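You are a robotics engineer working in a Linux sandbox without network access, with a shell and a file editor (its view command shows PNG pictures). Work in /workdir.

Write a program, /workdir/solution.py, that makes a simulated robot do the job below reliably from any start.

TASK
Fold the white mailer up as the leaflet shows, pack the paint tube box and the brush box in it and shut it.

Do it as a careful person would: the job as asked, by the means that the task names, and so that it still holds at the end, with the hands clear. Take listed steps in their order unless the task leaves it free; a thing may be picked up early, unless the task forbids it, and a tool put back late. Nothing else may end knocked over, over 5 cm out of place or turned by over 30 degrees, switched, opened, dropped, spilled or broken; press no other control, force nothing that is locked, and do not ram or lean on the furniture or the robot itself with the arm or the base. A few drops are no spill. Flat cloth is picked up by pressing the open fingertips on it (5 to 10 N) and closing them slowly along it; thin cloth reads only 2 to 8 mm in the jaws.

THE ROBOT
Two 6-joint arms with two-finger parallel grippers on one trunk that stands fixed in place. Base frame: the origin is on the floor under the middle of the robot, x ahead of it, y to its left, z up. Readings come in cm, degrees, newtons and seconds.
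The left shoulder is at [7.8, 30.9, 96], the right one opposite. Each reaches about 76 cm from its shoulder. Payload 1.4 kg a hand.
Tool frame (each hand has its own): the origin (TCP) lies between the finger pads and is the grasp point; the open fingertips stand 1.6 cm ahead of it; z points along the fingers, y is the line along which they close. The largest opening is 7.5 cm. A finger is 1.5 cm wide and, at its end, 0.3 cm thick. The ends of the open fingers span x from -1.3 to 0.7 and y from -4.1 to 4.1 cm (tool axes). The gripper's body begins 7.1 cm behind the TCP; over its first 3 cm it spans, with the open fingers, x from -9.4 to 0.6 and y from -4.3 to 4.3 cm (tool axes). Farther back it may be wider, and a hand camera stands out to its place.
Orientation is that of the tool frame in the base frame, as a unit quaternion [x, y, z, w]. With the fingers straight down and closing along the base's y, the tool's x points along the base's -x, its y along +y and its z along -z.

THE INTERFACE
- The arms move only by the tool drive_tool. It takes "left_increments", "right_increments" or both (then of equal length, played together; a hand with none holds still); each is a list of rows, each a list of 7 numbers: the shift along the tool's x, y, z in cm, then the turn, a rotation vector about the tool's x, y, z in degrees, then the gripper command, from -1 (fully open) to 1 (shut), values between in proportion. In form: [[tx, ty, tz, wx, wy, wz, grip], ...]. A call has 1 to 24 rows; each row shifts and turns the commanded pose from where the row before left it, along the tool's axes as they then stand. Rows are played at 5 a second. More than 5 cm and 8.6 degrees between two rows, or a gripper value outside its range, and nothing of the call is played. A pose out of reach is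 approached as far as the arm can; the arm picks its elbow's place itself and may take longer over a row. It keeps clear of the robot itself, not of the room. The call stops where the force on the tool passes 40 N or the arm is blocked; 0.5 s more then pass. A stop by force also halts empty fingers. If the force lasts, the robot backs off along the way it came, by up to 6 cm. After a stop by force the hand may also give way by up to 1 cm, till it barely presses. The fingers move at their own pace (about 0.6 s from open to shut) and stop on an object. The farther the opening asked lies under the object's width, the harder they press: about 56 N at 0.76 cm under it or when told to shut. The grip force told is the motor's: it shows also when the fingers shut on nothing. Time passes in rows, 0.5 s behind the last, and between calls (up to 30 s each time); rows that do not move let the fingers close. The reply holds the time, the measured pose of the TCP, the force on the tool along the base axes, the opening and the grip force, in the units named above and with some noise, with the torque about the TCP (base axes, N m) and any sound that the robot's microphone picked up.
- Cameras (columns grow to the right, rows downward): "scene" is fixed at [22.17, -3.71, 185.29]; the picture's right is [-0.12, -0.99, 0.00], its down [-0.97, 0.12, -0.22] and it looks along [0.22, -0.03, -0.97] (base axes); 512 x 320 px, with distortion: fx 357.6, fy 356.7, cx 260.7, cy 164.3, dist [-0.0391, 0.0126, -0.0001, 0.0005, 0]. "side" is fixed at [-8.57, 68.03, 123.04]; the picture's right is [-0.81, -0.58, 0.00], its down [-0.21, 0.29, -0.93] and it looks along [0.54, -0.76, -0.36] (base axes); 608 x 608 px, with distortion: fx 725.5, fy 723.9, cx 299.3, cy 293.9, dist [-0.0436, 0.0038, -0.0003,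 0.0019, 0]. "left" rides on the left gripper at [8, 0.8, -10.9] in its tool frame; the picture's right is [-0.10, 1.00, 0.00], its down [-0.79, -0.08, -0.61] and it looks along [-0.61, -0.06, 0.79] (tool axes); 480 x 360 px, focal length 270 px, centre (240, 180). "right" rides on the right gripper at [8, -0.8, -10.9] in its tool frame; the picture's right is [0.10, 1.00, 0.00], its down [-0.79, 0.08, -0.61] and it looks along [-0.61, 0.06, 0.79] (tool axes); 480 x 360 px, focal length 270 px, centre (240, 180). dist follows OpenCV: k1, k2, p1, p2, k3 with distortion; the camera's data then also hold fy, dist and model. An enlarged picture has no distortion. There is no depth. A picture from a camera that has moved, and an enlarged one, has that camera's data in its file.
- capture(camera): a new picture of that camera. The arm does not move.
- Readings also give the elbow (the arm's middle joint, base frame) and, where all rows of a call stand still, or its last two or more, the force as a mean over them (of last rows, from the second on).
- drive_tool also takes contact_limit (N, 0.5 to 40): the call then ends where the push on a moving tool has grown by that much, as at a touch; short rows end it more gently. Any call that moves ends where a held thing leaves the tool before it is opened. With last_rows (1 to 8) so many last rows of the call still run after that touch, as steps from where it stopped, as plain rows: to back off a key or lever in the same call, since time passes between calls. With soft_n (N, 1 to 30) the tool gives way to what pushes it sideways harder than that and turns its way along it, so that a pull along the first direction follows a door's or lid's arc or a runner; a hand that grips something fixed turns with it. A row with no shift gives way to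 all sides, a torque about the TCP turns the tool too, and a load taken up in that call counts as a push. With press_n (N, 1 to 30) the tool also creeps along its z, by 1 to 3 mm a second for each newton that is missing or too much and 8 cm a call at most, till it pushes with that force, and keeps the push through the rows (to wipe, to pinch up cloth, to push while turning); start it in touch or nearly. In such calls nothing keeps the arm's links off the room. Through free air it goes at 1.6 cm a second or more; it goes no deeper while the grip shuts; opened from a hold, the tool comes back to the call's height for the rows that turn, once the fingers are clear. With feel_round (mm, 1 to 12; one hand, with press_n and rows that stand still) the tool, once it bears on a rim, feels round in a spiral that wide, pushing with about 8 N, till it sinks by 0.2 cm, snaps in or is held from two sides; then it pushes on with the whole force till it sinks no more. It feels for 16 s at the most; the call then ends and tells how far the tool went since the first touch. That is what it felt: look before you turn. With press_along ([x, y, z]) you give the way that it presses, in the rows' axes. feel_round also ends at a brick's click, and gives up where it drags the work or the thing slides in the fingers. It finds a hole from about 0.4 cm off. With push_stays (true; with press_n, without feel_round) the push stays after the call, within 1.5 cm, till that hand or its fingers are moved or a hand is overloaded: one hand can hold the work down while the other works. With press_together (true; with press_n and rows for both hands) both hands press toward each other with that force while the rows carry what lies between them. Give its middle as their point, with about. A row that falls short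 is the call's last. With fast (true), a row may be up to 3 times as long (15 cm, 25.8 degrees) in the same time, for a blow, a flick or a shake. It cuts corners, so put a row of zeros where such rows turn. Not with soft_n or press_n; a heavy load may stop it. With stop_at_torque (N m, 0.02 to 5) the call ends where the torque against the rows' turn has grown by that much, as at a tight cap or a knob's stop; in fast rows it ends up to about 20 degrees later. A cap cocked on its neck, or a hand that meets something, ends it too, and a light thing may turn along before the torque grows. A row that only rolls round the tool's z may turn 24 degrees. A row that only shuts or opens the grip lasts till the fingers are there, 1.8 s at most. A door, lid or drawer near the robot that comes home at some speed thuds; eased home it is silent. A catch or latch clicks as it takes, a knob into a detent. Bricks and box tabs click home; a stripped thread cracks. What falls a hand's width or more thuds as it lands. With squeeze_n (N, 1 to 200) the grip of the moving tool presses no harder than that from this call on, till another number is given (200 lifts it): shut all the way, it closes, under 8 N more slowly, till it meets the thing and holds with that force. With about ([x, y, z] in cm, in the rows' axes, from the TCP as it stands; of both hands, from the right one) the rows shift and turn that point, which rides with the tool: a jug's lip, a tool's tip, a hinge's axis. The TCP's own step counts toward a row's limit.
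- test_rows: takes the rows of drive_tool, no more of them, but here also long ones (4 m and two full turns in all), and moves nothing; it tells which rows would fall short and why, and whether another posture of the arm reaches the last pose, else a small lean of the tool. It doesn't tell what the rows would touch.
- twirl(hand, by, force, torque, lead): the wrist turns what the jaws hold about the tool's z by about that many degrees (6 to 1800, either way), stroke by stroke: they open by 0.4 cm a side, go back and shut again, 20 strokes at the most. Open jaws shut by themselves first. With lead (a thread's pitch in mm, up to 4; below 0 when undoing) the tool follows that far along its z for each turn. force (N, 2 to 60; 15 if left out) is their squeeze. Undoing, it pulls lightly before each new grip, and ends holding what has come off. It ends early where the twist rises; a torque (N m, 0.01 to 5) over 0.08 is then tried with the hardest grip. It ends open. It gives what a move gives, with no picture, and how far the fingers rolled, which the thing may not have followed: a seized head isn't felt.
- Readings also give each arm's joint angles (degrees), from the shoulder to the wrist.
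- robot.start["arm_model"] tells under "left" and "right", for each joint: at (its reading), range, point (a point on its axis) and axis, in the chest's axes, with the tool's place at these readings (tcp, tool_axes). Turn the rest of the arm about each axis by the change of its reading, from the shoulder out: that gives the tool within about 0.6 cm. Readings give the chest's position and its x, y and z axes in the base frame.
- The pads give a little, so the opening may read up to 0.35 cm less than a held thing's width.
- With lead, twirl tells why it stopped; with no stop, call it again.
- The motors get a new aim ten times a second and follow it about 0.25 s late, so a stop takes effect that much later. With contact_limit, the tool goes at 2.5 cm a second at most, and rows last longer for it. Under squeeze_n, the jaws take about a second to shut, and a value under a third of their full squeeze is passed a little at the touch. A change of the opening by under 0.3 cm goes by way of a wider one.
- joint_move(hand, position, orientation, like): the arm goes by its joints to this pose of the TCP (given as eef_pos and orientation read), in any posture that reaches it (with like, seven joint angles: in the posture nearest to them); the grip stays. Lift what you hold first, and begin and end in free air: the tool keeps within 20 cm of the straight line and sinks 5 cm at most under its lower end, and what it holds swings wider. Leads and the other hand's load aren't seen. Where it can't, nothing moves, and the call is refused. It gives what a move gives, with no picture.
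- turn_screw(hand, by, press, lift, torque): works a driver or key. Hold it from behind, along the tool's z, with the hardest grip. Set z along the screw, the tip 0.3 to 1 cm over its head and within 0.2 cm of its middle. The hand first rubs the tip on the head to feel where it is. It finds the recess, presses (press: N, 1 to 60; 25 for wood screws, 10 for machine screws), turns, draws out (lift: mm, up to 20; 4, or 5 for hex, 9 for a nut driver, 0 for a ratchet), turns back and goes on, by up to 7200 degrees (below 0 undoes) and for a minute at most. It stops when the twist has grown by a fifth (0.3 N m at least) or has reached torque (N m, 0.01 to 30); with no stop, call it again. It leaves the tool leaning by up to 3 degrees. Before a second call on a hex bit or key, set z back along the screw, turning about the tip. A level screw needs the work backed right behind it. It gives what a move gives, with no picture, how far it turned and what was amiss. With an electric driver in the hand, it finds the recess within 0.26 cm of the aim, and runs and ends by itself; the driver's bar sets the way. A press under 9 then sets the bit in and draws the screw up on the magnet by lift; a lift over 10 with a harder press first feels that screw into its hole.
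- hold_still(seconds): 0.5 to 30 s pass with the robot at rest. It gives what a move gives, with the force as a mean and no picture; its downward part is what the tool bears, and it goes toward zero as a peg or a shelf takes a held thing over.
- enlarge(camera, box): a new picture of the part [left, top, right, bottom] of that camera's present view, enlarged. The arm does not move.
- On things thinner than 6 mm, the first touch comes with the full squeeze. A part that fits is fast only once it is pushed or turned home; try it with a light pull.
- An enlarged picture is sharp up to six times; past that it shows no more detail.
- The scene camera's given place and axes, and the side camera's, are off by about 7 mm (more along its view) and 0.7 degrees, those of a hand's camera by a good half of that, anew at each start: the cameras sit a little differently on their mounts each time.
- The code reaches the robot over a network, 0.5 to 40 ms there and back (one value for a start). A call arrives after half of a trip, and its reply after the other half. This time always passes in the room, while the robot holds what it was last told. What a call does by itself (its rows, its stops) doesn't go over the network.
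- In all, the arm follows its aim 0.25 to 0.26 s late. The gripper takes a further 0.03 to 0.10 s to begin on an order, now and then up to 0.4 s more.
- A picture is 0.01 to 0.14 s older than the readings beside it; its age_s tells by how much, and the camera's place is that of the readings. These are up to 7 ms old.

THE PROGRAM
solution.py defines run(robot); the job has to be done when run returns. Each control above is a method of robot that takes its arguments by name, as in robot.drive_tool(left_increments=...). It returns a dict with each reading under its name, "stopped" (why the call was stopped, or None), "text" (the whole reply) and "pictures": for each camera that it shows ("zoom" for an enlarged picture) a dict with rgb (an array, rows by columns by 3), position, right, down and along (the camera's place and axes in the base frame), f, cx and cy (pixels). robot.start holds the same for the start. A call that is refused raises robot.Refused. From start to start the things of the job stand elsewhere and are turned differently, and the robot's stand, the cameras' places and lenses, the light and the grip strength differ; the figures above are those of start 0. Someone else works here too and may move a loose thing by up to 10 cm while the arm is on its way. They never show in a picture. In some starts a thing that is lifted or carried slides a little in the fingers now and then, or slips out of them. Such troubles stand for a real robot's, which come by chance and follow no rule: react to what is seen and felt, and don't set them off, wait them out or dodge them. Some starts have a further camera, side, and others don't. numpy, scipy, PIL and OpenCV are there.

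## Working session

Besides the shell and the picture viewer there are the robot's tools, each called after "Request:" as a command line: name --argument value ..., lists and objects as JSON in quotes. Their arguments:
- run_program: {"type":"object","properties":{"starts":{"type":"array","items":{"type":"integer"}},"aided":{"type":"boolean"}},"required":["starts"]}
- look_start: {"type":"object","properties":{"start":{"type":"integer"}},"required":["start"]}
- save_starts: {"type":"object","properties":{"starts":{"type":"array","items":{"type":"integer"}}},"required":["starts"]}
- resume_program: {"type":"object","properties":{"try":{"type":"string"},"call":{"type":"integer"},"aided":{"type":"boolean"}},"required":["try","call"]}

Start 0 reads:
clock: 0.0
left_eef_pos: [28.03, 43.67, 98.24]
left_orientation: [-0.001, 1.0, 0.005, -0.002]
left_wrist_force: [0.8, -0.8, -0.3]
left_ft_torque: [0.03, 0.0, -0.01]
left_finger_gap: 7.49
left_grip_force: 0.0
left_joint angles: [-27.0, 5.4, 0.0, 98.5, 76.0, 90.7, -26.9]
left_elbow: [10.28, 31.77, 122.27]
right_eef_pos: [29.92, -55.51, 95.42]
right_orientation: [0.002, 1.0, -0.006, 0.001]
right_wrist_force: [-0.2, 0.7, 0.3]
right_ft_torque: [0.03, -0.04, -0.02]
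right_finger_gap: 7.5
right_grip_force: 0.0
right_joint angles: [-41.8, 23.8, 0.0, 81.5, 74.0, 90.5, -41.6]
right_elbow: [15.25, -38.24, 120.42]
chest position: [0.0, -0.01, 96.0]
chest axes: [[1.0, 0.0, 0.0], [0.0, 1.0, 0.0], [0.0, 0.0, 1.0]]
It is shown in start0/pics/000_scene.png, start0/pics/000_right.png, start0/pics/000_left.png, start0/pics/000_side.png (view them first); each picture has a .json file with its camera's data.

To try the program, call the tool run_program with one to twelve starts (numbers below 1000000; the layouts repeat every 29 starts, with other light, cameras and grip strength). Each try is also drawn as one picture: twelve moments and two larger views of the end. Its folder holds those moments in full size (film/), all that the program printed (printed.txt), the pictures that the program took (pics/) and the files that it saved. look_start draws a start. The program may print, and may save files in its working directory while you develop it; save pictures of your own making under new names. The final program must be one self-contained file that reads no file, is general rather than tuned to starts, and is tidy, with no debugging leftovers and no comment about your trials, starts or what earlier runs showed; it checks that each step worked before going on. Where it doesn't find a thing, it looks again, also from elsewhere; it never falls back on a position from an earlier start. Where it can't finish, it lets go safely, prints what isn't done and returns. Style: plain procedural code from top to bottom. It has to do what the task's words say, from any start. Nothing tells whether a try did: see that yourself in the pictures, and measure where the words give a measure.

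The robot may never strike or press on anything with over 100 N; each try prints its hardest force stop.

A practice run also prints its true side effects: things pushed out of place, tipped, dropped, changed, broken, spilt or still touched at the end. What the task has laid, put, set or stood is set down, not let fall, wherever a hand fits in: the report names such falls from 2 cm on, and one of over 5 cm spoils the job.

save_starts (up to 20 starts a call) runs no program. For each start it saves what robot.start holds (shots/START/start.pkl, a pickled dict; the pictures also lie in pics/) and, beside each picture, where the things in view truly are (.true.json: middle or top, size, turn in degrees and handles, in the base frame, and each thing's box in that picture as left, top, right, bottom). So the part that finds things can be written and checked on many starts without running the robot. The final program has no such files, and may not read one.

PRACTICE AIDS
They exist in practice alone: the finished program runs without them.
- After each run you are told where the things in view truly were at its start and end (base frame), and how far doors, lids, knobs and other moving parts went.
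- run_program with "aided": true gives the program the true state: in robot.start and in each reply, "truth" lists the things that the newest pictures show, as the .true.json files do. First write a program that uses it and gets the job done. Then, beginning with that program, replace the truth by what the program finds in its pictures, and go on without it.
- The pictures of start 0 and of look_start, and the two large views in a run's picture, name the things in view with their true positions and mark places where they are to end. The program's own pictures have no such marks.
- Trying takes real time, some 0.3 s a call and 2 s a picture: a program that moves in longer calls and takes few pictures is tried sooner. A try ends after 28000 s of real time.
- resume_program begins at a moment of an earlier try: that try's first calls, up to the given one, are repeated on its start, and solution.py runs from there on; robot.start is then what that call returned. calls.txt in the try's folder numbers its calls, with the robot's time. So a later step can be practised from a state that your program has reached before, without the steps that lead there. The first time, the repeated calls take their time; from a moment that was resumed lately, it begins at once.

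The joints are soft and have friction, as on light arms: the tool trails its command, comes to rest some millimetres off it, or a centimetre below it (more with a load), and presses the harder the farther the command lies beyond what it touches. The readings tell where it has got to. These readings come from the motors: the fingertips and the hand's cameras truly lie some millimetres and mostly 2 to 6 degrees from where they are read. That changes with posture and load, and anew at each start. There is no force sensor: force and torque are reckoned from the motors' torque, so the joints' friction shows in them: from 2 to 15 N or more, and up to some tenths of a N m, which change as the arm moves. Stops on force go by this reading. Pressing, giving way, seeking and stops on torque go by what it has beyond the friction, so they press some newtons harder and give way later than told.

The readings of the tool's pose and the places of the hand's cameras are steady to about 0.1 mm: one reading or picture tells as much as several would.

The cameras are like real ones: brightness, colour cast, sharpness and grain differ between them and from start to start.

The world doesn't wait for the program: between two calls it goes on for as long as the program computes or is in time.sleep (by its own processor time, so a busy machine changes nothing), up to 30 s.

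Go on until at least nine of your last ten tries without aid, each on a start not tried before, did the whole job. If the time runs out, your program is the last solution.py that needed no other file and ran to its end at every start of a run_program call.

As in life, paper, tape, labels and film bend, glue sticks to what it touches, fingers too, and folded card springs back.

```bash
cd /workdir; ls -laR . | head -50; for f in start0/pics/*.json; do echo $f; cat $f; echo; done; nproc; free -g; python3 -V
```

```text
.:
total 16
drwxr-xr-x  4 agent agent 4096 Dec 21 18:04 .
drwxr-xr-x 22 root  root  4096 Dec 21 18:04 ..
drwxr-xr-x  2 agent agent 4096 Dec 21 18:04 pics
drwxr-xr-x  3 agent agent 4096 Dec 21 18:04 start0

./pics:
total 8
drwxr-xr-x 2 agent agent 4096 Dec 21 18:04 .
drwxr-xr-x 4 agent agent 4096 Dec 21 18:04 ..

./start0:
total 12
drwxr-xr-x 3 agent agent 4096 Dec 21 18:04 .
drwxr-xr-x 4 agent agent 4096 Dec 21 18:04 ..
drwxr-xr-x 2 agent agent 4096 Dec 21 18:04 pics

./start0/pics:
total 1112
drwxr-xr-x 2 agent agent   4096 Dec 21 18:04 .
drwxr-xr-x 3 agent agent   4096 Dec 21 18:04 ..
-rw-r--r-- 1 agent agent    194 Jan  1  1970 000_left.json
-rw-r--r-- 1 agent agent 239227 Jan  1  1970 000_left.png
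-rw-r--r-- 1 agent agent    196 Jan  1  1970 000_right.json
-rw-r--r-- 1 agent agent 199758 Jan  1  1970 000_right.png
-rw-r--r-- 1 agent agent    276 Jan  1  1970 000_scene.json
-rw-r--r-- 1 agent agent 232157 Jan  1  1970 000_scene.png
-rw-r--r-- 1 agent agent    275 Jan  1  1970 000_side.json
-rw-r--r-- 1 agent agent 436642 Jan  1  1970 000_side.png
start0/pics/000_left.json
{"position": [20.09, 44.24, 109.25], "right": [0.0953, 0.9954, 0.0095], "down": [0.7898, -0.0814, 0.608], "along": [0.606, -0.0504, -0.7939], "f": 270.4, "cx": 240.0, "cy": 180.0, "age_s": 0.07}
start0/pics/000_right.json
{"position": [21.93, -56.14, 106.37], "right": [-0.095, 0.9954, -0.0141], "down": [0.7862, 0.0837, 0.6123], "along": [0.6106, 0.047, -0.7905], "f": 270.4, "cx": 240.0, "cy": 180.0, "age_s": 0.084}
start0/pics/000_scene.json
{"position": [22.17, -3.71, 185.29], "right": [-0.1237, -0.9923, 0.0], "down": [-0.9672, 0.1206, -0.2238], "along": [0.2221, -0.0277, -0.9746], "f": 357.6, "cx": 260.7, "cy": 164.3, "fy": 356.7, "dist": [-0.0391, 0.0126, -0.0001, 0.0005, 0], "model": "radial", "age_s": 0.089}
start0/pics/000_side.json
{"position": [-8.57, 68.03, 123.04], "right": [-0.8139, -0.581, 0.0], "down": [-0.2071, 0.2902, -0.9343], "along": [0.5428, -0.7604, -0.3565], "f": 725.5, "cx": 299.3, "cy": 293.9, "fy": 723.9, "dist": [-0.0436, 0.0038, -0.0003, 0.0019, 0], "model": "radial", "age_s": 0.083}
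2
               total        used        free      shared  buff/cache   available
Mem:               3           0           3           0           0           3
Swap:              0           0           0
Python 3.13.15
```

View /workdir/start0/pics/000_scene.png

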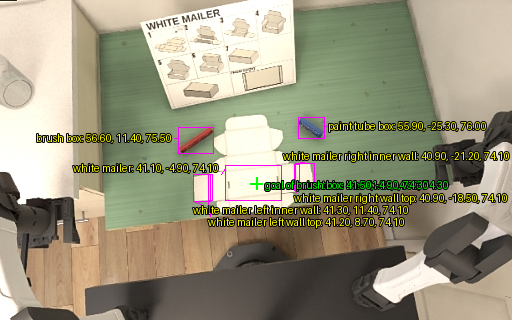

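View /workdir/start0/pics/000_side.png

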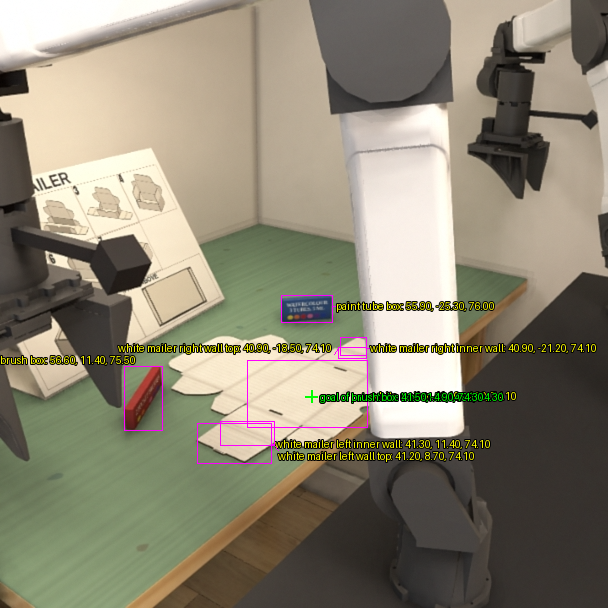

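View /workdir/start0/pics/000_left.png

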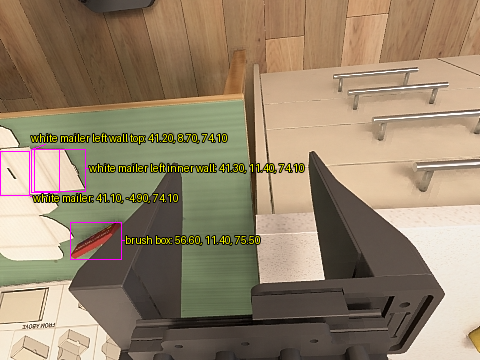

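View /workdir/start0/pics/000_right.png

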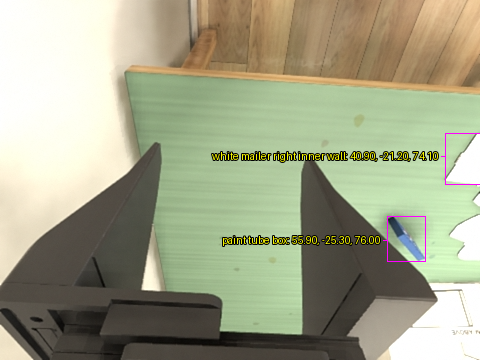

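```bash
cd /workdir; cat > solution.py <<'E'
import numpy as np, pickle
from PIL import Image
def run(robot):
    s=robot.start
    print([k for k in s])
    print(s['text'])
    print(s['arm_model'])
    print(s.get('truth'))
    for i,b in enumerate([[130,0,310,112],[135,0,220,55],[215,0,300,55],[150,45,235,112],[215,40,300,100],[180,105,330,220],[185,110,260,170],[185,160,260,220],[250,160,325,220]]):
        r=robot.enlarge(camera='scene',box=b)
        p=r['pictures']['zoom']
        print(p['rgb'].shape,{k:v for k,v in p.items() if k!='rgb'}, r['clock'])
    for b in [[0,140,230,400],[160,320,400,480]]:
        r=robot.enlarge(camera='side',box=b)
E
```

```text
(no output)
```

Request:
run_program --starts '[0]' --aided true

```text
start 0: the program crashed; ended at 0 s after 1 calls; force stops 0; side effects: none; picture: runs/001_start0/film.png
truly, at the start (base frame, cm): white mailer middle [41.1, -4.9, 74.1], turned -91.0 degrees; paint tube box middle [55.9, -25.3, 76.0], turned -133.0 degrees; white mailer inside top [41.5, -4.9, 74.3], turned -91.0 degrees; brush box middle [56.6, 11.4, 75.5], turned -61.0 degrees; white mailer right inner wall middle [40.9, -21.2, 74.1], turned to 0.0 degrees (shut 90.0, open 0.0); white mailer left inner wall middle [41.3, 11.4, 74.1], turned to -0.0 degrees (shut 90.0, open 0.0); white mailer left wall top middle [41.2, 8.7, 74.1], turned to -0.0 degrees (shut 90.0, open 0.0); white mailer right wall top middle [40.9, -18.5, 74.1], turned to -0.0 degrees (shut 90.0, open 0.0)
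truly, at the end (base frame, cm): white mailer middle [41.1, -4.9, 74.1], turned -91.0 degrees; paint tube box middle [55.9, -25.3, 76.0], turned -133.0 degrees; white mailer inside top [41.5, -4.9, 74.3], turned -91.0 degrees; brush box middle [56.6, 11.4, 75.5], turned -61.0 degrees; white mailer right inner wall middle [40.9, -21.2, 74.1], turned to 0.0 degrees (shut 90.0, open 0.0); white mailer left inner wall middle [41.3, 11.4, 74.1], turned to -0.0 degrees (shut 90.0, open 0.0); white mailer left wall top middle [41.2, 8.7, 74.1], turned to -0.0 degrees (shut 90.0, open 0.0); white mailer right wall top middle [40.9, -18.5, 74.1], turned to -0.0 degrees (shut 90.0, open 0.0)
truly, parts that move: white mailer right inner wall turns from 90 (shut) to 0 (open) degrees: 0 at the start, 0 to 0 on the way, 0 at the end; white mailer left inner wall turns from 90 (shut) to 0 (open) degrees: -0 at the start, -0 to -0 on the way, -0 at the end; white mailer left wall top turns from 90 (shut) to 0 (open) degrees: -0 at the start, -0 to -0 on the way, -0 at the end; white mailer right wall top turns from 90 (shut) to 0 (open) degrees: -0 at the start, -0 to -0 on the way, -0 at the end
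0036, 0.0112, -0.9999]]}, 'right': {'at': [-41.82, 23.81, 0.0, 81.55, 74.04, 90.46, -41.6], 'range': [[-148.0, 173.0], [-88.0, 118.0], [0.0, 0.0], [2.0, 175.0], [-88.0, 88.0], [2.0, 178.0], [-118.0, 118.0]], 'point': [[6.0, -30.0, -4.09], [7.49, -31.33, 0.0], [7.49, -31.33, 0.0], [15.44, -38.44, 24.15], [34.23, -55.25, 23.45], [37.23, -57.94, 16.09], [34.29, -55.35, 12.52]], 'axis': [[0.0, 0.0, 1.0], [0.6668, 0.7453, 0.0], [0.0, 0.0, 0.0], [0.6668, 0.7453, 0.0], [0.6668, 0.7453, 0.0], [-0.7452, 0.6667, -0.0105], [0.0024, -0.013, -0.9999]], 'slides': [False, False, False, False, False, False, False], 'tcp': [29.92, -55.5, -0.59], 'tool_axes': [[-1.0, 0.0038, -0.0025], [0.0039, 0.9999, -0.013], [0.0024, -0.013, -0.9999]]}}
[{'name': 'white mailer', 'centre': [41.1, -4.9, 74.1], 'size': [16.6, 8.8, 0.3], 'yaw': -91.0, 'tilt': 0, 'foot_top_z': [74.0, 74.3]}, {'name': 'paint tube box', 'centre': [55.9, -25.3, 76.0], 'size': [8.5, 4.0, 1.2], 'yaw': -133.0, 'tilt': 90, 'foot_top_z': [74.0, 78.0]}, {'name': 'white mailer inside', 'top': [41.5, -4.9, 74.3], 'size': [12.2, 6.1], 'yaw': -91.0}, {'name': 'brush box', 'centre': [56.6, 11.4, 75.5], 'size': [12.0, 3.0, 1.2], 'yaw': -61.0, 'tilt': 90, 'foot_top_z': [74.0, 77.0]}, {'name': 'white mailer right inner wall', 'centre': [40.9, -21.2, 74.1], 'handles': [[40.9, -22.8, 74.1]], 'moves': 'turns', 'axis': [-1.0, 0.01, 0.0], 'pivot': [40.9, -18.8, 74.1], 'now': 0.0, 'shut_open': [90.0, 0.0]}, {'name': 'white mailer left inner wall', 'centre': [41.3, 11.4, 74.1], 'handles': [[41.3, 13.0, 74.1]], 'moves': 'turns', 'axis': [1.0, -0.01, 0.0], 'pivot': [41.2, 9.0, 74.1], 'now': -0.0, 'shut_open': [90.0, 0.0]}, {'name': 'white mailer left wall top', 'centre': [41.2, 8.7, 74.1], 'moves': 'turns', 'axis': [1.0, -0.01, 0.0], 'pivot': [41.2,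 8.4, 74.1], 'now': -0.0, 'shut_open': [90.0, 0.0]}, {'name': 'white mailer right wall top', 'centre': [40.9, -18.5, 74.1], 'moves': 'turns', 'axis': [-1.0, 0.01, 0.0], 'pivot': [40.9, -18.1, 74.1], 'now': -0.0, 'shut_open': [90.0, 0.0]}]
Traceback (most recent call last):
  File "solution.py", line 12, in run
    print(p['rgb'].shape,{k:v for k,v in p.items() if k!='rgb'}, r['clock'])
                                                                 ~^^^^^^^^^
KeyError: 'clock'
```

Request:
save_starts --starts '[0,1,2,3,4,5,6,7,8,9,10,11,12,13,14,15,16,17,18,19]'

```text
shots/0: start.pkl, pics/000_scene.true.json, pics/000_right.true.json, pics/000_left.true.json, pics/000_side.true.json
shots/1: start.pkl, pics/000_scene.true.json, pics/000_right.true.json, pics/000_left.true.json, pics/000_side.true.json
shots/2: start.pkl, pics/000_scene.true.json, pics/000_right.true.json, pics/000_left.true.json, pics/000_side.true.json
shots/3: start.pkl, pics/000_scene.true.json, pics/000_right.true.json, pics/000_left.true.json, pics/000_side.true.json
shots/4: start.pkl, pics/000_scene.true.json, pics/000_right.true.json, pics/000_left.true.json, pics/000_side.true.json
shots/5: start.pkl, pics/000_scene.true.json, pics/000_right.true.json, pics/000_left.true.json, pics/000_side.true.json
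shots/6: start.pkl, pics/000_scene.true.json, pics/000_right.true.json, pics/000_left.true.json, pics/000_side.true.json
shots/7: start.pkl, pics/000_scene.true.json, pics/000_right.true.json, pics/000_left.true.json, pics/000_side.true.json
shots/8: start.pkl, pics/000_scene.true.json, pics/000_right.true.json, pics/000_left.true.json, pics/000_side.true.json
shots/9: start.pkl, pics/000_scene.true.json, pics/000_right.true.json, pics/000_left.true.json, pics/000_side.true.json
shots/10: start.pkl, pics/000_scene.true.json, pics/000_right.true.json, pics/000_left.true.json, pics/000_side.true.json
shots/11: start.pkl, pics/000_scene.true.json, pics/000_right.true.json, pics/000_left.true.json, pics/000_side.true.json
shots/12: start.pkl, pics/000_scene.true.json, pics/000_right.true.json, pics/000_left.true.json, pics/000_side.true.json
shots/13: start.pkl, pics/000_scene.true.json, pics/000_right.true.json, pics/000_left.true.json, pics/000_side.true.json
shots/14: start.pkl, pics/000_scene.true.json, pics/000_right.true.json, pics/000_left.true.json, pics/000_side.true.json
shots/15: start.pkl, pics/000_scene.true.json, pics/000_right.true.json, pics/000_left.true.json, pics/000_side.true.json
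shots/16: start.pkl, pics/000_scene.true.json, pics/000_right.true.json, pics/000_left.true.json, pics/000_side.true.json
shots/17: start.pkl, pics/000_scene.true.json, pics/000_right.true.json, pics/000_left.true.json, pics/000_side.true.json
shots/18: start.pkl, pics/000_scene.true.json, pics/000_right.true.json, pics/000_left.true.json, pics/000_side.true.json
shots/19: start.pkl, pics/000_scene.true.json, pics/000_right.true.json, pics/000_left.true.json, pics/000_side.true.json
```

```bash
cd /workdir; sed -i "s/, r\['clock'\])/)/" solution.py; ls -R runs/001_start0 | head -50; cat runs/001_start0/printed.txt | head -c 6000; ls shots/0 shots/0/pics; cat shots/0/pics/000_scene.true.json
```

```text
runs/001_start0:
calls.txt
film
film.png
pics
printed.txt
solution.py

runs/001_start0/film:
00_0s.png
01_0s.png
02_0s.png
03_0s.png
04_0s.png
05_0s.png
06_0s.png
07_0s.png
08_0s.png
09_0s.png
10_0s.png
11_0s.png

runs/001_start0/pics:
000_left.json
000_left.png
000_right.json
000_right.png
000_scene.json
000_scene.png
000_side.json
000_side.png
001_zoom.json
001_zoom.png
['stopped', 'text', 'clock', 'left_eef_pos', 'left_orientation', 'left_wrist_force', 'left_ft_torque', 'left_finger_gap', 'left_grip_force', 'left_joint angles', 'left_elbow', 'right_eef_pos', 'right_orientation', 'right_wrist_force', 'right_ft_torque', 'right_finger_gap', 'right_grip_force', 'right_joint angles', 'right_elbow', 'chest position', 'chest axes', 'truth', 'pictures', 'arm_model']
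clock: 0.0
left_eef_pos: [28.03, 43.67, 98.24]
left_orientation: [-0.001, 1.0, 0.005, -0.002]
left_wrist_force: [0.8, -0.8, -0.3]
left_ft_torque: [0.03, 0.0, -0.01]
left_finger_gap: 7.49
left_grip_force: 0.0
left_joint angles: [-27.0, 5.4, 0.0, 98.5, 76.0, 90.7, -26.9]
left_elbow: [10.28, 31.77, 122.27]
right_eef_pos: [29.92, -55.51, 95.42]
right_orientation: [0.002, 1.0, -0.006, 0.001]
right_wrist_force: [-0.2, 0.7, 0.3]
right_ft_torque: [0.03, -0.04, -0.02]
right_finger_gap: 7.5
right_grip_force: 0.0
right_joint angles: [-41.8, 23.8, 0.0, 81.5, 74.0, 90.5, -41.6]
right_elbow: [15.25, -38.24, 120.42]
chest position: [0.0, -0.01, 96.0]
chest axes: [[1.0, 0.0, 0.0], [0.0, 1.0, 0.0], [0.0, 0.0, 1.0]]
{'left': {'at': [-26.97, 5.37, 0.0, 98.47, 76.05, 90.66, -26.91], 'range': [[-148.0, 173.0], [-88.0, 118.0], [0.0, 0.0], [2.0, 175.0], [-88.0, 88.0], [2.0, 178.0], [-118.0, 118.0]], 'point': [[6.0, 30.0, -4.09], [7.78, 30.9, 0.0], [7.78, 30.9, 0.0], [9.99, 32.03, 26.28], [32.47, 43.47, 26.25], [36.0, 45.27, 18.85], [32.47, 43.51, 15.32]], 'axis': [[0.0, 0.0, -1.0], [-0.4536, 0.8912, 0.0], [0.0, 0.0, 0.0], [-0.4536, 0.8912, 0.0], [-0.4536, 0.8912, 0.0], [0.8912, 0.4536, 0.0018], [0.0036, -0.0112, 0.9999]], 'slides': [False, False, False, False, False, False, False], 'tcp': [28.02, 43.66, 2.23], 'tool_axes': [[-1.0, -0.0012, 0.0036], [-0.0011, 0.9999, 0.0112], [-0.0036, 0.0112, -0.9999]]}, 'right': {'at': [-41.82, 23.81, 0.0, 81.55, 74.04, 90.46, -41.6], 'range': [[-148.0, 173.0], [-88.0, 118.0], [0.0, 0.0], [2.0, 175.0], [-88.0, 88.0], [2.0, 178.0], [-118.0, 118.0]], 'point': [[6.0, -30.0, -4.09], [7.49, -31.33, 0.0], [7.49, -31.33, 0.0], [15.44, -38.44, 24.15], [34.23, -55.25, 23.45], [37.23, -57.94, 16.09], [34.29, -55.35, 12.52]], 'axis': [[0.0, 0.0, 1.0], [0.6668, 0.7453, 0.0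], [0.0, 0.0, 0.0], [0.6668, 0.7453, 0.0], [0.6668, 0.7453, 0.0], [-0.7452, 0.6667, -0.0105], [0.0024, -0.013, -0.9999]], 'slides': [False, False, False, False, False, False, False], 'tcp': [29.92, -55.5, -0.59], 'tool_axes': [[-1.0, 0.0038, -0.0025], [0.0039, 0.9999, -0.013], [0.0024, -0.013, -0.9999]]}}
[{'name': 'white mailer', 'centre': [41.1, -4.9, 74.1], 'size': [16.6, 8.8, 0.3], 'yaw': -91.0, 'tilt': 0, 'foot_top_z': [74.0, 74.3]}, {'name': 'paint tube box', 'centre': [55.9, -25.3, 76.0], 'size': [8.5, 4.0, 1.2], 'yaw': -133.0, 'tilt': 90, 'foot_top_z': [74.0, 78.0]}, {'name': 'white mailer inside', 'top': [41.5, -4.9, 74.3], 'size': [12.2, 6.1], 'yaw': -91.0}, {'name': 'brush box', 'centre': [56.6, 11.4, 75.5], 'size': [12.0, 3.0, 1.2], 'yaw': -61.0, 'tilt': 90, 'foot_top_z': [74.0, 77.0]}, {'name': 'white mailer right inner wall', 'centre': [40.9, -21.2, 74.1], 'handles': [[40.9, -22.8, 74.1]], 'moves': 'turns', 'axis': [-1.0, 0.01, 0.0], 'pivot': [40.9, -18.8, 74.1], 'now': 0.0, 'shut_open': [90.0, 0.0]}, {'name': 'white mailer left inner wall', 'centre': [41.3, 11.4, 74.1], 'handles': [[41.3, 13.0, 74.1]], 'moves': 'turns', 'axis': [1.0, -0.01, 0.0], 'pivot': [41.2, 9.0, 74.1], 'now': -0.0, 'shut_open': [90.0, 0.0]}, {'name': 'white mailer left wall top', 'centre': [41.2, 8.7, 74.1], 'moves': 'turns', 'axis': [1.0, -0.01, 0.0], 'pivot': [41.2, 8.4, 74.1], 'now': -0.0, 'shut_open': [90.0, 0.0]}, {'name': 'white mailer right wall top', 'centre': [40.9, -18.5, 74.1], 'moves': 'turns', 'axis': [-1.0, 0.01, 0.0], 'pivot': [40.9, -18.1, 74.1], 'now': -0.0, 'shut_open': [90.0, 0.0]}]
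Traceback (most recent call last):
  File "solution.py", line 12, in run
    print(p['rgb'].shape,{k:v for k,v in p.items() if k!='rgb'}, r['clock'])
                                                                 ~^^^^^^^^^
KeyError: 'clock'
shots/0:
pics
start.pkl

shots/0/pics:
000_left.json
000_left.png
000_left.true.json
000_right.json
000_right.png
000_right.true.json
000_scene.json
000_scene.png
000_scene.true.json
000_side.json
000_side.png
000_side.true.json
{"time_s": 0.0, "things": [{"name": "white mailer", "centre": [41.1, -4.9, 74.1], "size": [16.6, 8.8, 0.3], "yaw": -91.0, "tilt": 0, "foot_top_z": [74.0, 74.3], "box": [225, 165, 281, 200]}, {"name": "paint tube box", "centre": [55.9, -25.3, 76.0], "size": [8.5, 4.0, 1.2], "yaw": -133.0, "tilt": 90, "foot_top_z": [74.0, 78.0], "box": [298, 117, 324, 138]}, {"name": "white mailer inside", "top": [41.5, -4.9, 74.3], "size": [12.2, 6.1], "yaw": -91.0}, {"name": "brush box", "centre": [56.6, 11.4, 75.5], "size": [12.0, 3.0, 1.2], "yaw": -61.0, "tilt": 90, "foot_top_z": [74.0, 77.0], "box": [178, 127, 213, 153]}, {"name": "white mailer right inner wall", "centre": [40.9, -21.2, 74.1], "handles": [[40.9, -22.8, 74.1]], "moves": "turns", "axis": [-1.0, 0.01, 0.0], "pivot": [40.9, -18.8, 74.1], "now": 0.0, "shut_open": [90.0, 0.0], "box": [295, 163, 314, 189]}, {"name": "white mailer left inner wall", "centre": [41.3, 11.4, 74.1], "handles": [[41.3, 13.0, 74.1]], "moves": "turns", "axis": [1.0, -0.01, 0.0], "pivot": [41.2, 9.0, 74.1], "now": -0.0, "shut_open": [90.0, 0.0], "box": [193, 174, 210, 201]}, {"name": "white mailer left wall top", "centre": [41.2, 8.7, 74.1], "moves": "turns", "axis": [1.0, -0.01, 0.0], "pivot": [41.2, 8.4, 74.1], "now": -0.0, "shut_open": [90.0, 0.0], "box": [208, 174, 212, 200]}, {"name":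 "white mailer right wall top", "centre": [40.9, -18.5, 74.1], "moves": "turns", "axis": [-1.0, 0.01, 0.0], "pivot": [40.9, -18.1, 74.1], "now": -0.0, "shut_open": [90.0, 0.0], "box": [294, 164, 299, 190]}]}
```

Request:
run_program --starts '[0]'

```text
start 0: the program ran to its end; ended at 1 s after 11 calls; force stops 0; side effects: none; picture: runs/003_start0/film.png
truly, at the start (base frame, cm): white mailer middle [41.1, -4.9, 74.1], turned -91.0 degrees; paint tube box middle [55.9, -25.3, 76.0], turned -133.0 degrees; white mailer inside top [41.5, -4.9, 74.3], turned -91.0 degrees; brush box middle [56.6, 11.4, 75.5], turned -61.0 degrees; white mailer right inner wall middle [40.9, -21.2, 74.1], turned to 0.0 degrees (shut 90.0, open 0.0); white mailer left inner wall middle [41.3, 11.4, 74.1], turned to -0.0 degrees (shut 90.0, open 0.0); white mailer left wall top middle [41.2, 8.7, 74.1], turned to -0.0 degrees (shut 90.0, open 0.0); white mailer right wall top middle [40.9, -18.5, 74.1], turned to -0.0 degrees (shut 90.0, open 0.0)
truly, at the end (base frame, cm): white mailer middle [41.1, -4.9, 74.1], turned -91.0 degrees; paint tube box middle [55.9, -25.3, 76.0], turned -133.0 degrees; white mailer inside top [41.5, -4.9, 74.3], turned -91.0 degrees; brush box middle [56.6, 11.4, 75.5], turned -61.0 degrees; white mailer right inner wall middle [40.9, -21.2, 74.1], turned to 0.0 degrees (shut 90.0, open 0.0); white mailer left inner wall middle [41.3, 11.4, 74.1], turned to -0.0 degrees (shut 90.0, open 0.0); white mailer left wall top middle [41.2, 8.7, 74.1], turned to -0.0 degrees (shut 90.0, open 0.0); white mailer right wall top middle [40.9, -18.5, 74.1], turned to -0.0 degrees (shut 90.0, open 0.0)
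truly, parts that move: white mailer right inner wall turns from 90 (shut) to 0 (open) degrees: 0 at the start, 0 to 0 on the way, 0 at the end; white mailer left inner wall turns from 90 (shut) to 0 (open) degrees: -0 at the start, -0 to -0 on the way, -0 at the end; white mailer left wall top turns from 90 (shut) to 0 (open) degrees: -0 at the start, -0 to -0 on the way, -0 at the end; white mailer right wall top turns from 90 (shut) to 0 (open) degrees: -0 at the start, -0 to -0 on the way, -0 at the end
8, 0.7453, 0.0], [-0.7452, 0.6667, -0.0105], [0.0024, -0.013, -0.9999]], 'slides': [False, False, False, False, False, False, False], 'tcp': [29.92, -55.5, -0.59], 'tool_axes': [[-1.0, 0.0038, -0.0025], [0.0039, 0.9999, -0.013], [0.0024, -0.013, -0.9999]]}}
None
(320, 512, 3) {'position': array([ 22.17,  -3.71, 185.29]), 'right': array([-0.1237, -0.9923,  0.    ]), 'down': array([-0.9672,  0.1206, -0.2238]), 'along': array([ 0.2221, -0.0277, -0.9746]), 'f': 1001.6, 'cx': 371.8, 'cy': 467.0, 'age_s': 0.088}
(320, 512, 3) {'position': array([ 22.17,  -3.71, 185.29]), 'right': array([-0.1237, -0.9923,  0.    ]), 'down': array([-0.9672,  0.1206, -0.2238]), 'along': array([ 0.2221, -0.0277, -0.9746]), 'f': 2019.5, 'cx': 730.9, 'cy': 941.3, 'age_s': 0.095}
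(320, 512, 3) {'position': array([ 22.17,  -3.71, 185.29]), 'right': array([-0.1237, -0.9923,  0.    ]), 'down': array([-0.9672,  0.1206, -0.2238]), 'along': array([ 0.2221, -0.0277, -0.9746]), 'f': 2037.7, 'cx': 274.6, 'cy': 946.5, 'age_s': 0.101}
(320, 512, 3) {'position': array([ 22.17,  -3.71, 185.29]), 'right': array([-0.1237, -0.9923,  0.    ]), 'down': array([-0.9672,  0.1206, -0.2238]), 'along': array([ 0.2221, -0.0277, -0.9746]), 'f': 1680.0, 'cx': 578.7, 'cy': 566.3, 'age_s': 0.084}
(320, 512, 3) {'position': array([ 22.17,  -3.71, 185.29]), 'right': array([-0.1237, -0.9923,  0.    ]), 'down': array([-0.9672,  0.1206, -0.2238]), 'along': array([ 0.2221, -0.0277, -0.9746]), 'f': 1885.0, 'cx': 273.0, 'cy': 660.3, 'age_s': 0.101}
(320, 512, 3) {'position': array([ 22.17,  -3.71, 185.29]), 'right': array([-0.1237, -0.9923,  0.    ]), 'down': array([-0.9672,  0.1206, -0.2238]), 'along': array([ 0.2221, -0.0277, -0.9746]), 'f': 989.9, 'cx': 271.9, 'cy': 164.9, 'age_s': 0.097}
(320, 512, 3) {'position': array([ 22.17,  -3.71, 185.29]), 'right': array([-0.1237, -0.9923,  0.    ]), 'down': array([-0.9672,  0.1206, -0.2238]), 'along': array([ 0.2221, -0.0277, -0.9746]), 'f': 1898.2, 'cx': 459.3, 'cy': 289.5, 'age_s': 0.07}
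(320, 512, 3) {'position': array([ 22.17,  -3.71, 185.29]), 'right': array([-0.1237, -0.9923,  0.    ]), 'down': array([-0.9672,  0.1206, -0.2238]), 'along': array([ 0.2221, -0.0277, -0.9746]), 'f': 1898.2, 'cx': 459.3, 'cy': 22.7, 'age_s': 0.077}
(320, 512, 3) {'position': array([ 22.17,  -3.71, 185.29]), 'right': array([-0.1237, -0.9923,  0.    ]), 'down': array([-0.9672,  0.1206, -0.2238]), 'along': array([ 0.2221, -0.0277, -0.9746]), 'f': 1898.2, 'cx': 113.3, 'cy': 22.7, 'age_s': 0.083}
```

```bash
cd /workdir; ls runs runs/003_start0/pics; mkdir -p v tools; cat > tools/mont.py <<'E'
import sys
from PIL import Image, ImageDraw
def mont(files,out,cols=3,scale=1.0,label=True):
    ims=[Image.open(f).convert('RGB') for f in files]
    ims=[i.resize((int(i.width*scale),int(i.height*scale)),Image.LANCZOS) for i in ims]
    w=max(i.width for i in ims);h=max(i.height for i in ims)
    rows=(len(ims)+cols-1)//cols
    M=Image.new('RGB',(w*cols,h*rows))
    for k,i in enumerate(ims):
        M.paste(i,((k%cols)*w,(k//cols)*h))
        if label:
            d=ImageDraw.Draw(M); t='/'.join(files[k].replace('/pics','').split('/')[-2:])[:-4]
            d.rectangle([(k%cols)*w,(k//cols)*h,(k%cols)*w+6*len(t)+4,(k//cols)*h+12],fill=(0,0,0))
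            d.text(((k%cols)*w+2,(k//cols)*h),t,fill=(255,255,0))
    M.save(out)
if __name__=='__main__':
    mont(sys.argv[4:],sys.argv[1],int(sys.argv[2]),float(sys.argv[3]))
E
python3 tools/mont.py v/a.png 2 1.6 runs/003_start0/pics/00[2-5]_zoom.png;python3 tools/mont.py v/b.png 2 1.6 runs/003_start0/pics/00[6-9]_zoom.png; python3 tools/mont.py v/c.png 2 1.3 runs/003_start0/pics/01[01]_zoom.png
```

```text
runs:
001_start0
003_start0

runs/003_start0/pics:
000_left.json
000_left.png
000_right.json
000_right.png
000_scene.json
000_scene.png
000_side.json
000_side.png
001_zoom.json
001_zoom.png
002_zoom.json
002_zoom.png
003_zoom.json
003_zoom.png
004_zoom.json
004_zoom.png
005_zoom.json
005_zoom.png
006_zoom.json
006_zoom.png
007_zoom.json
007_zoom.png
008_zoom.json
008_zoom.png
009_zoom.json
009_zoom.png
010_zoom.json
010_zoom.png
011_zoom.json
011_zoom.png
```

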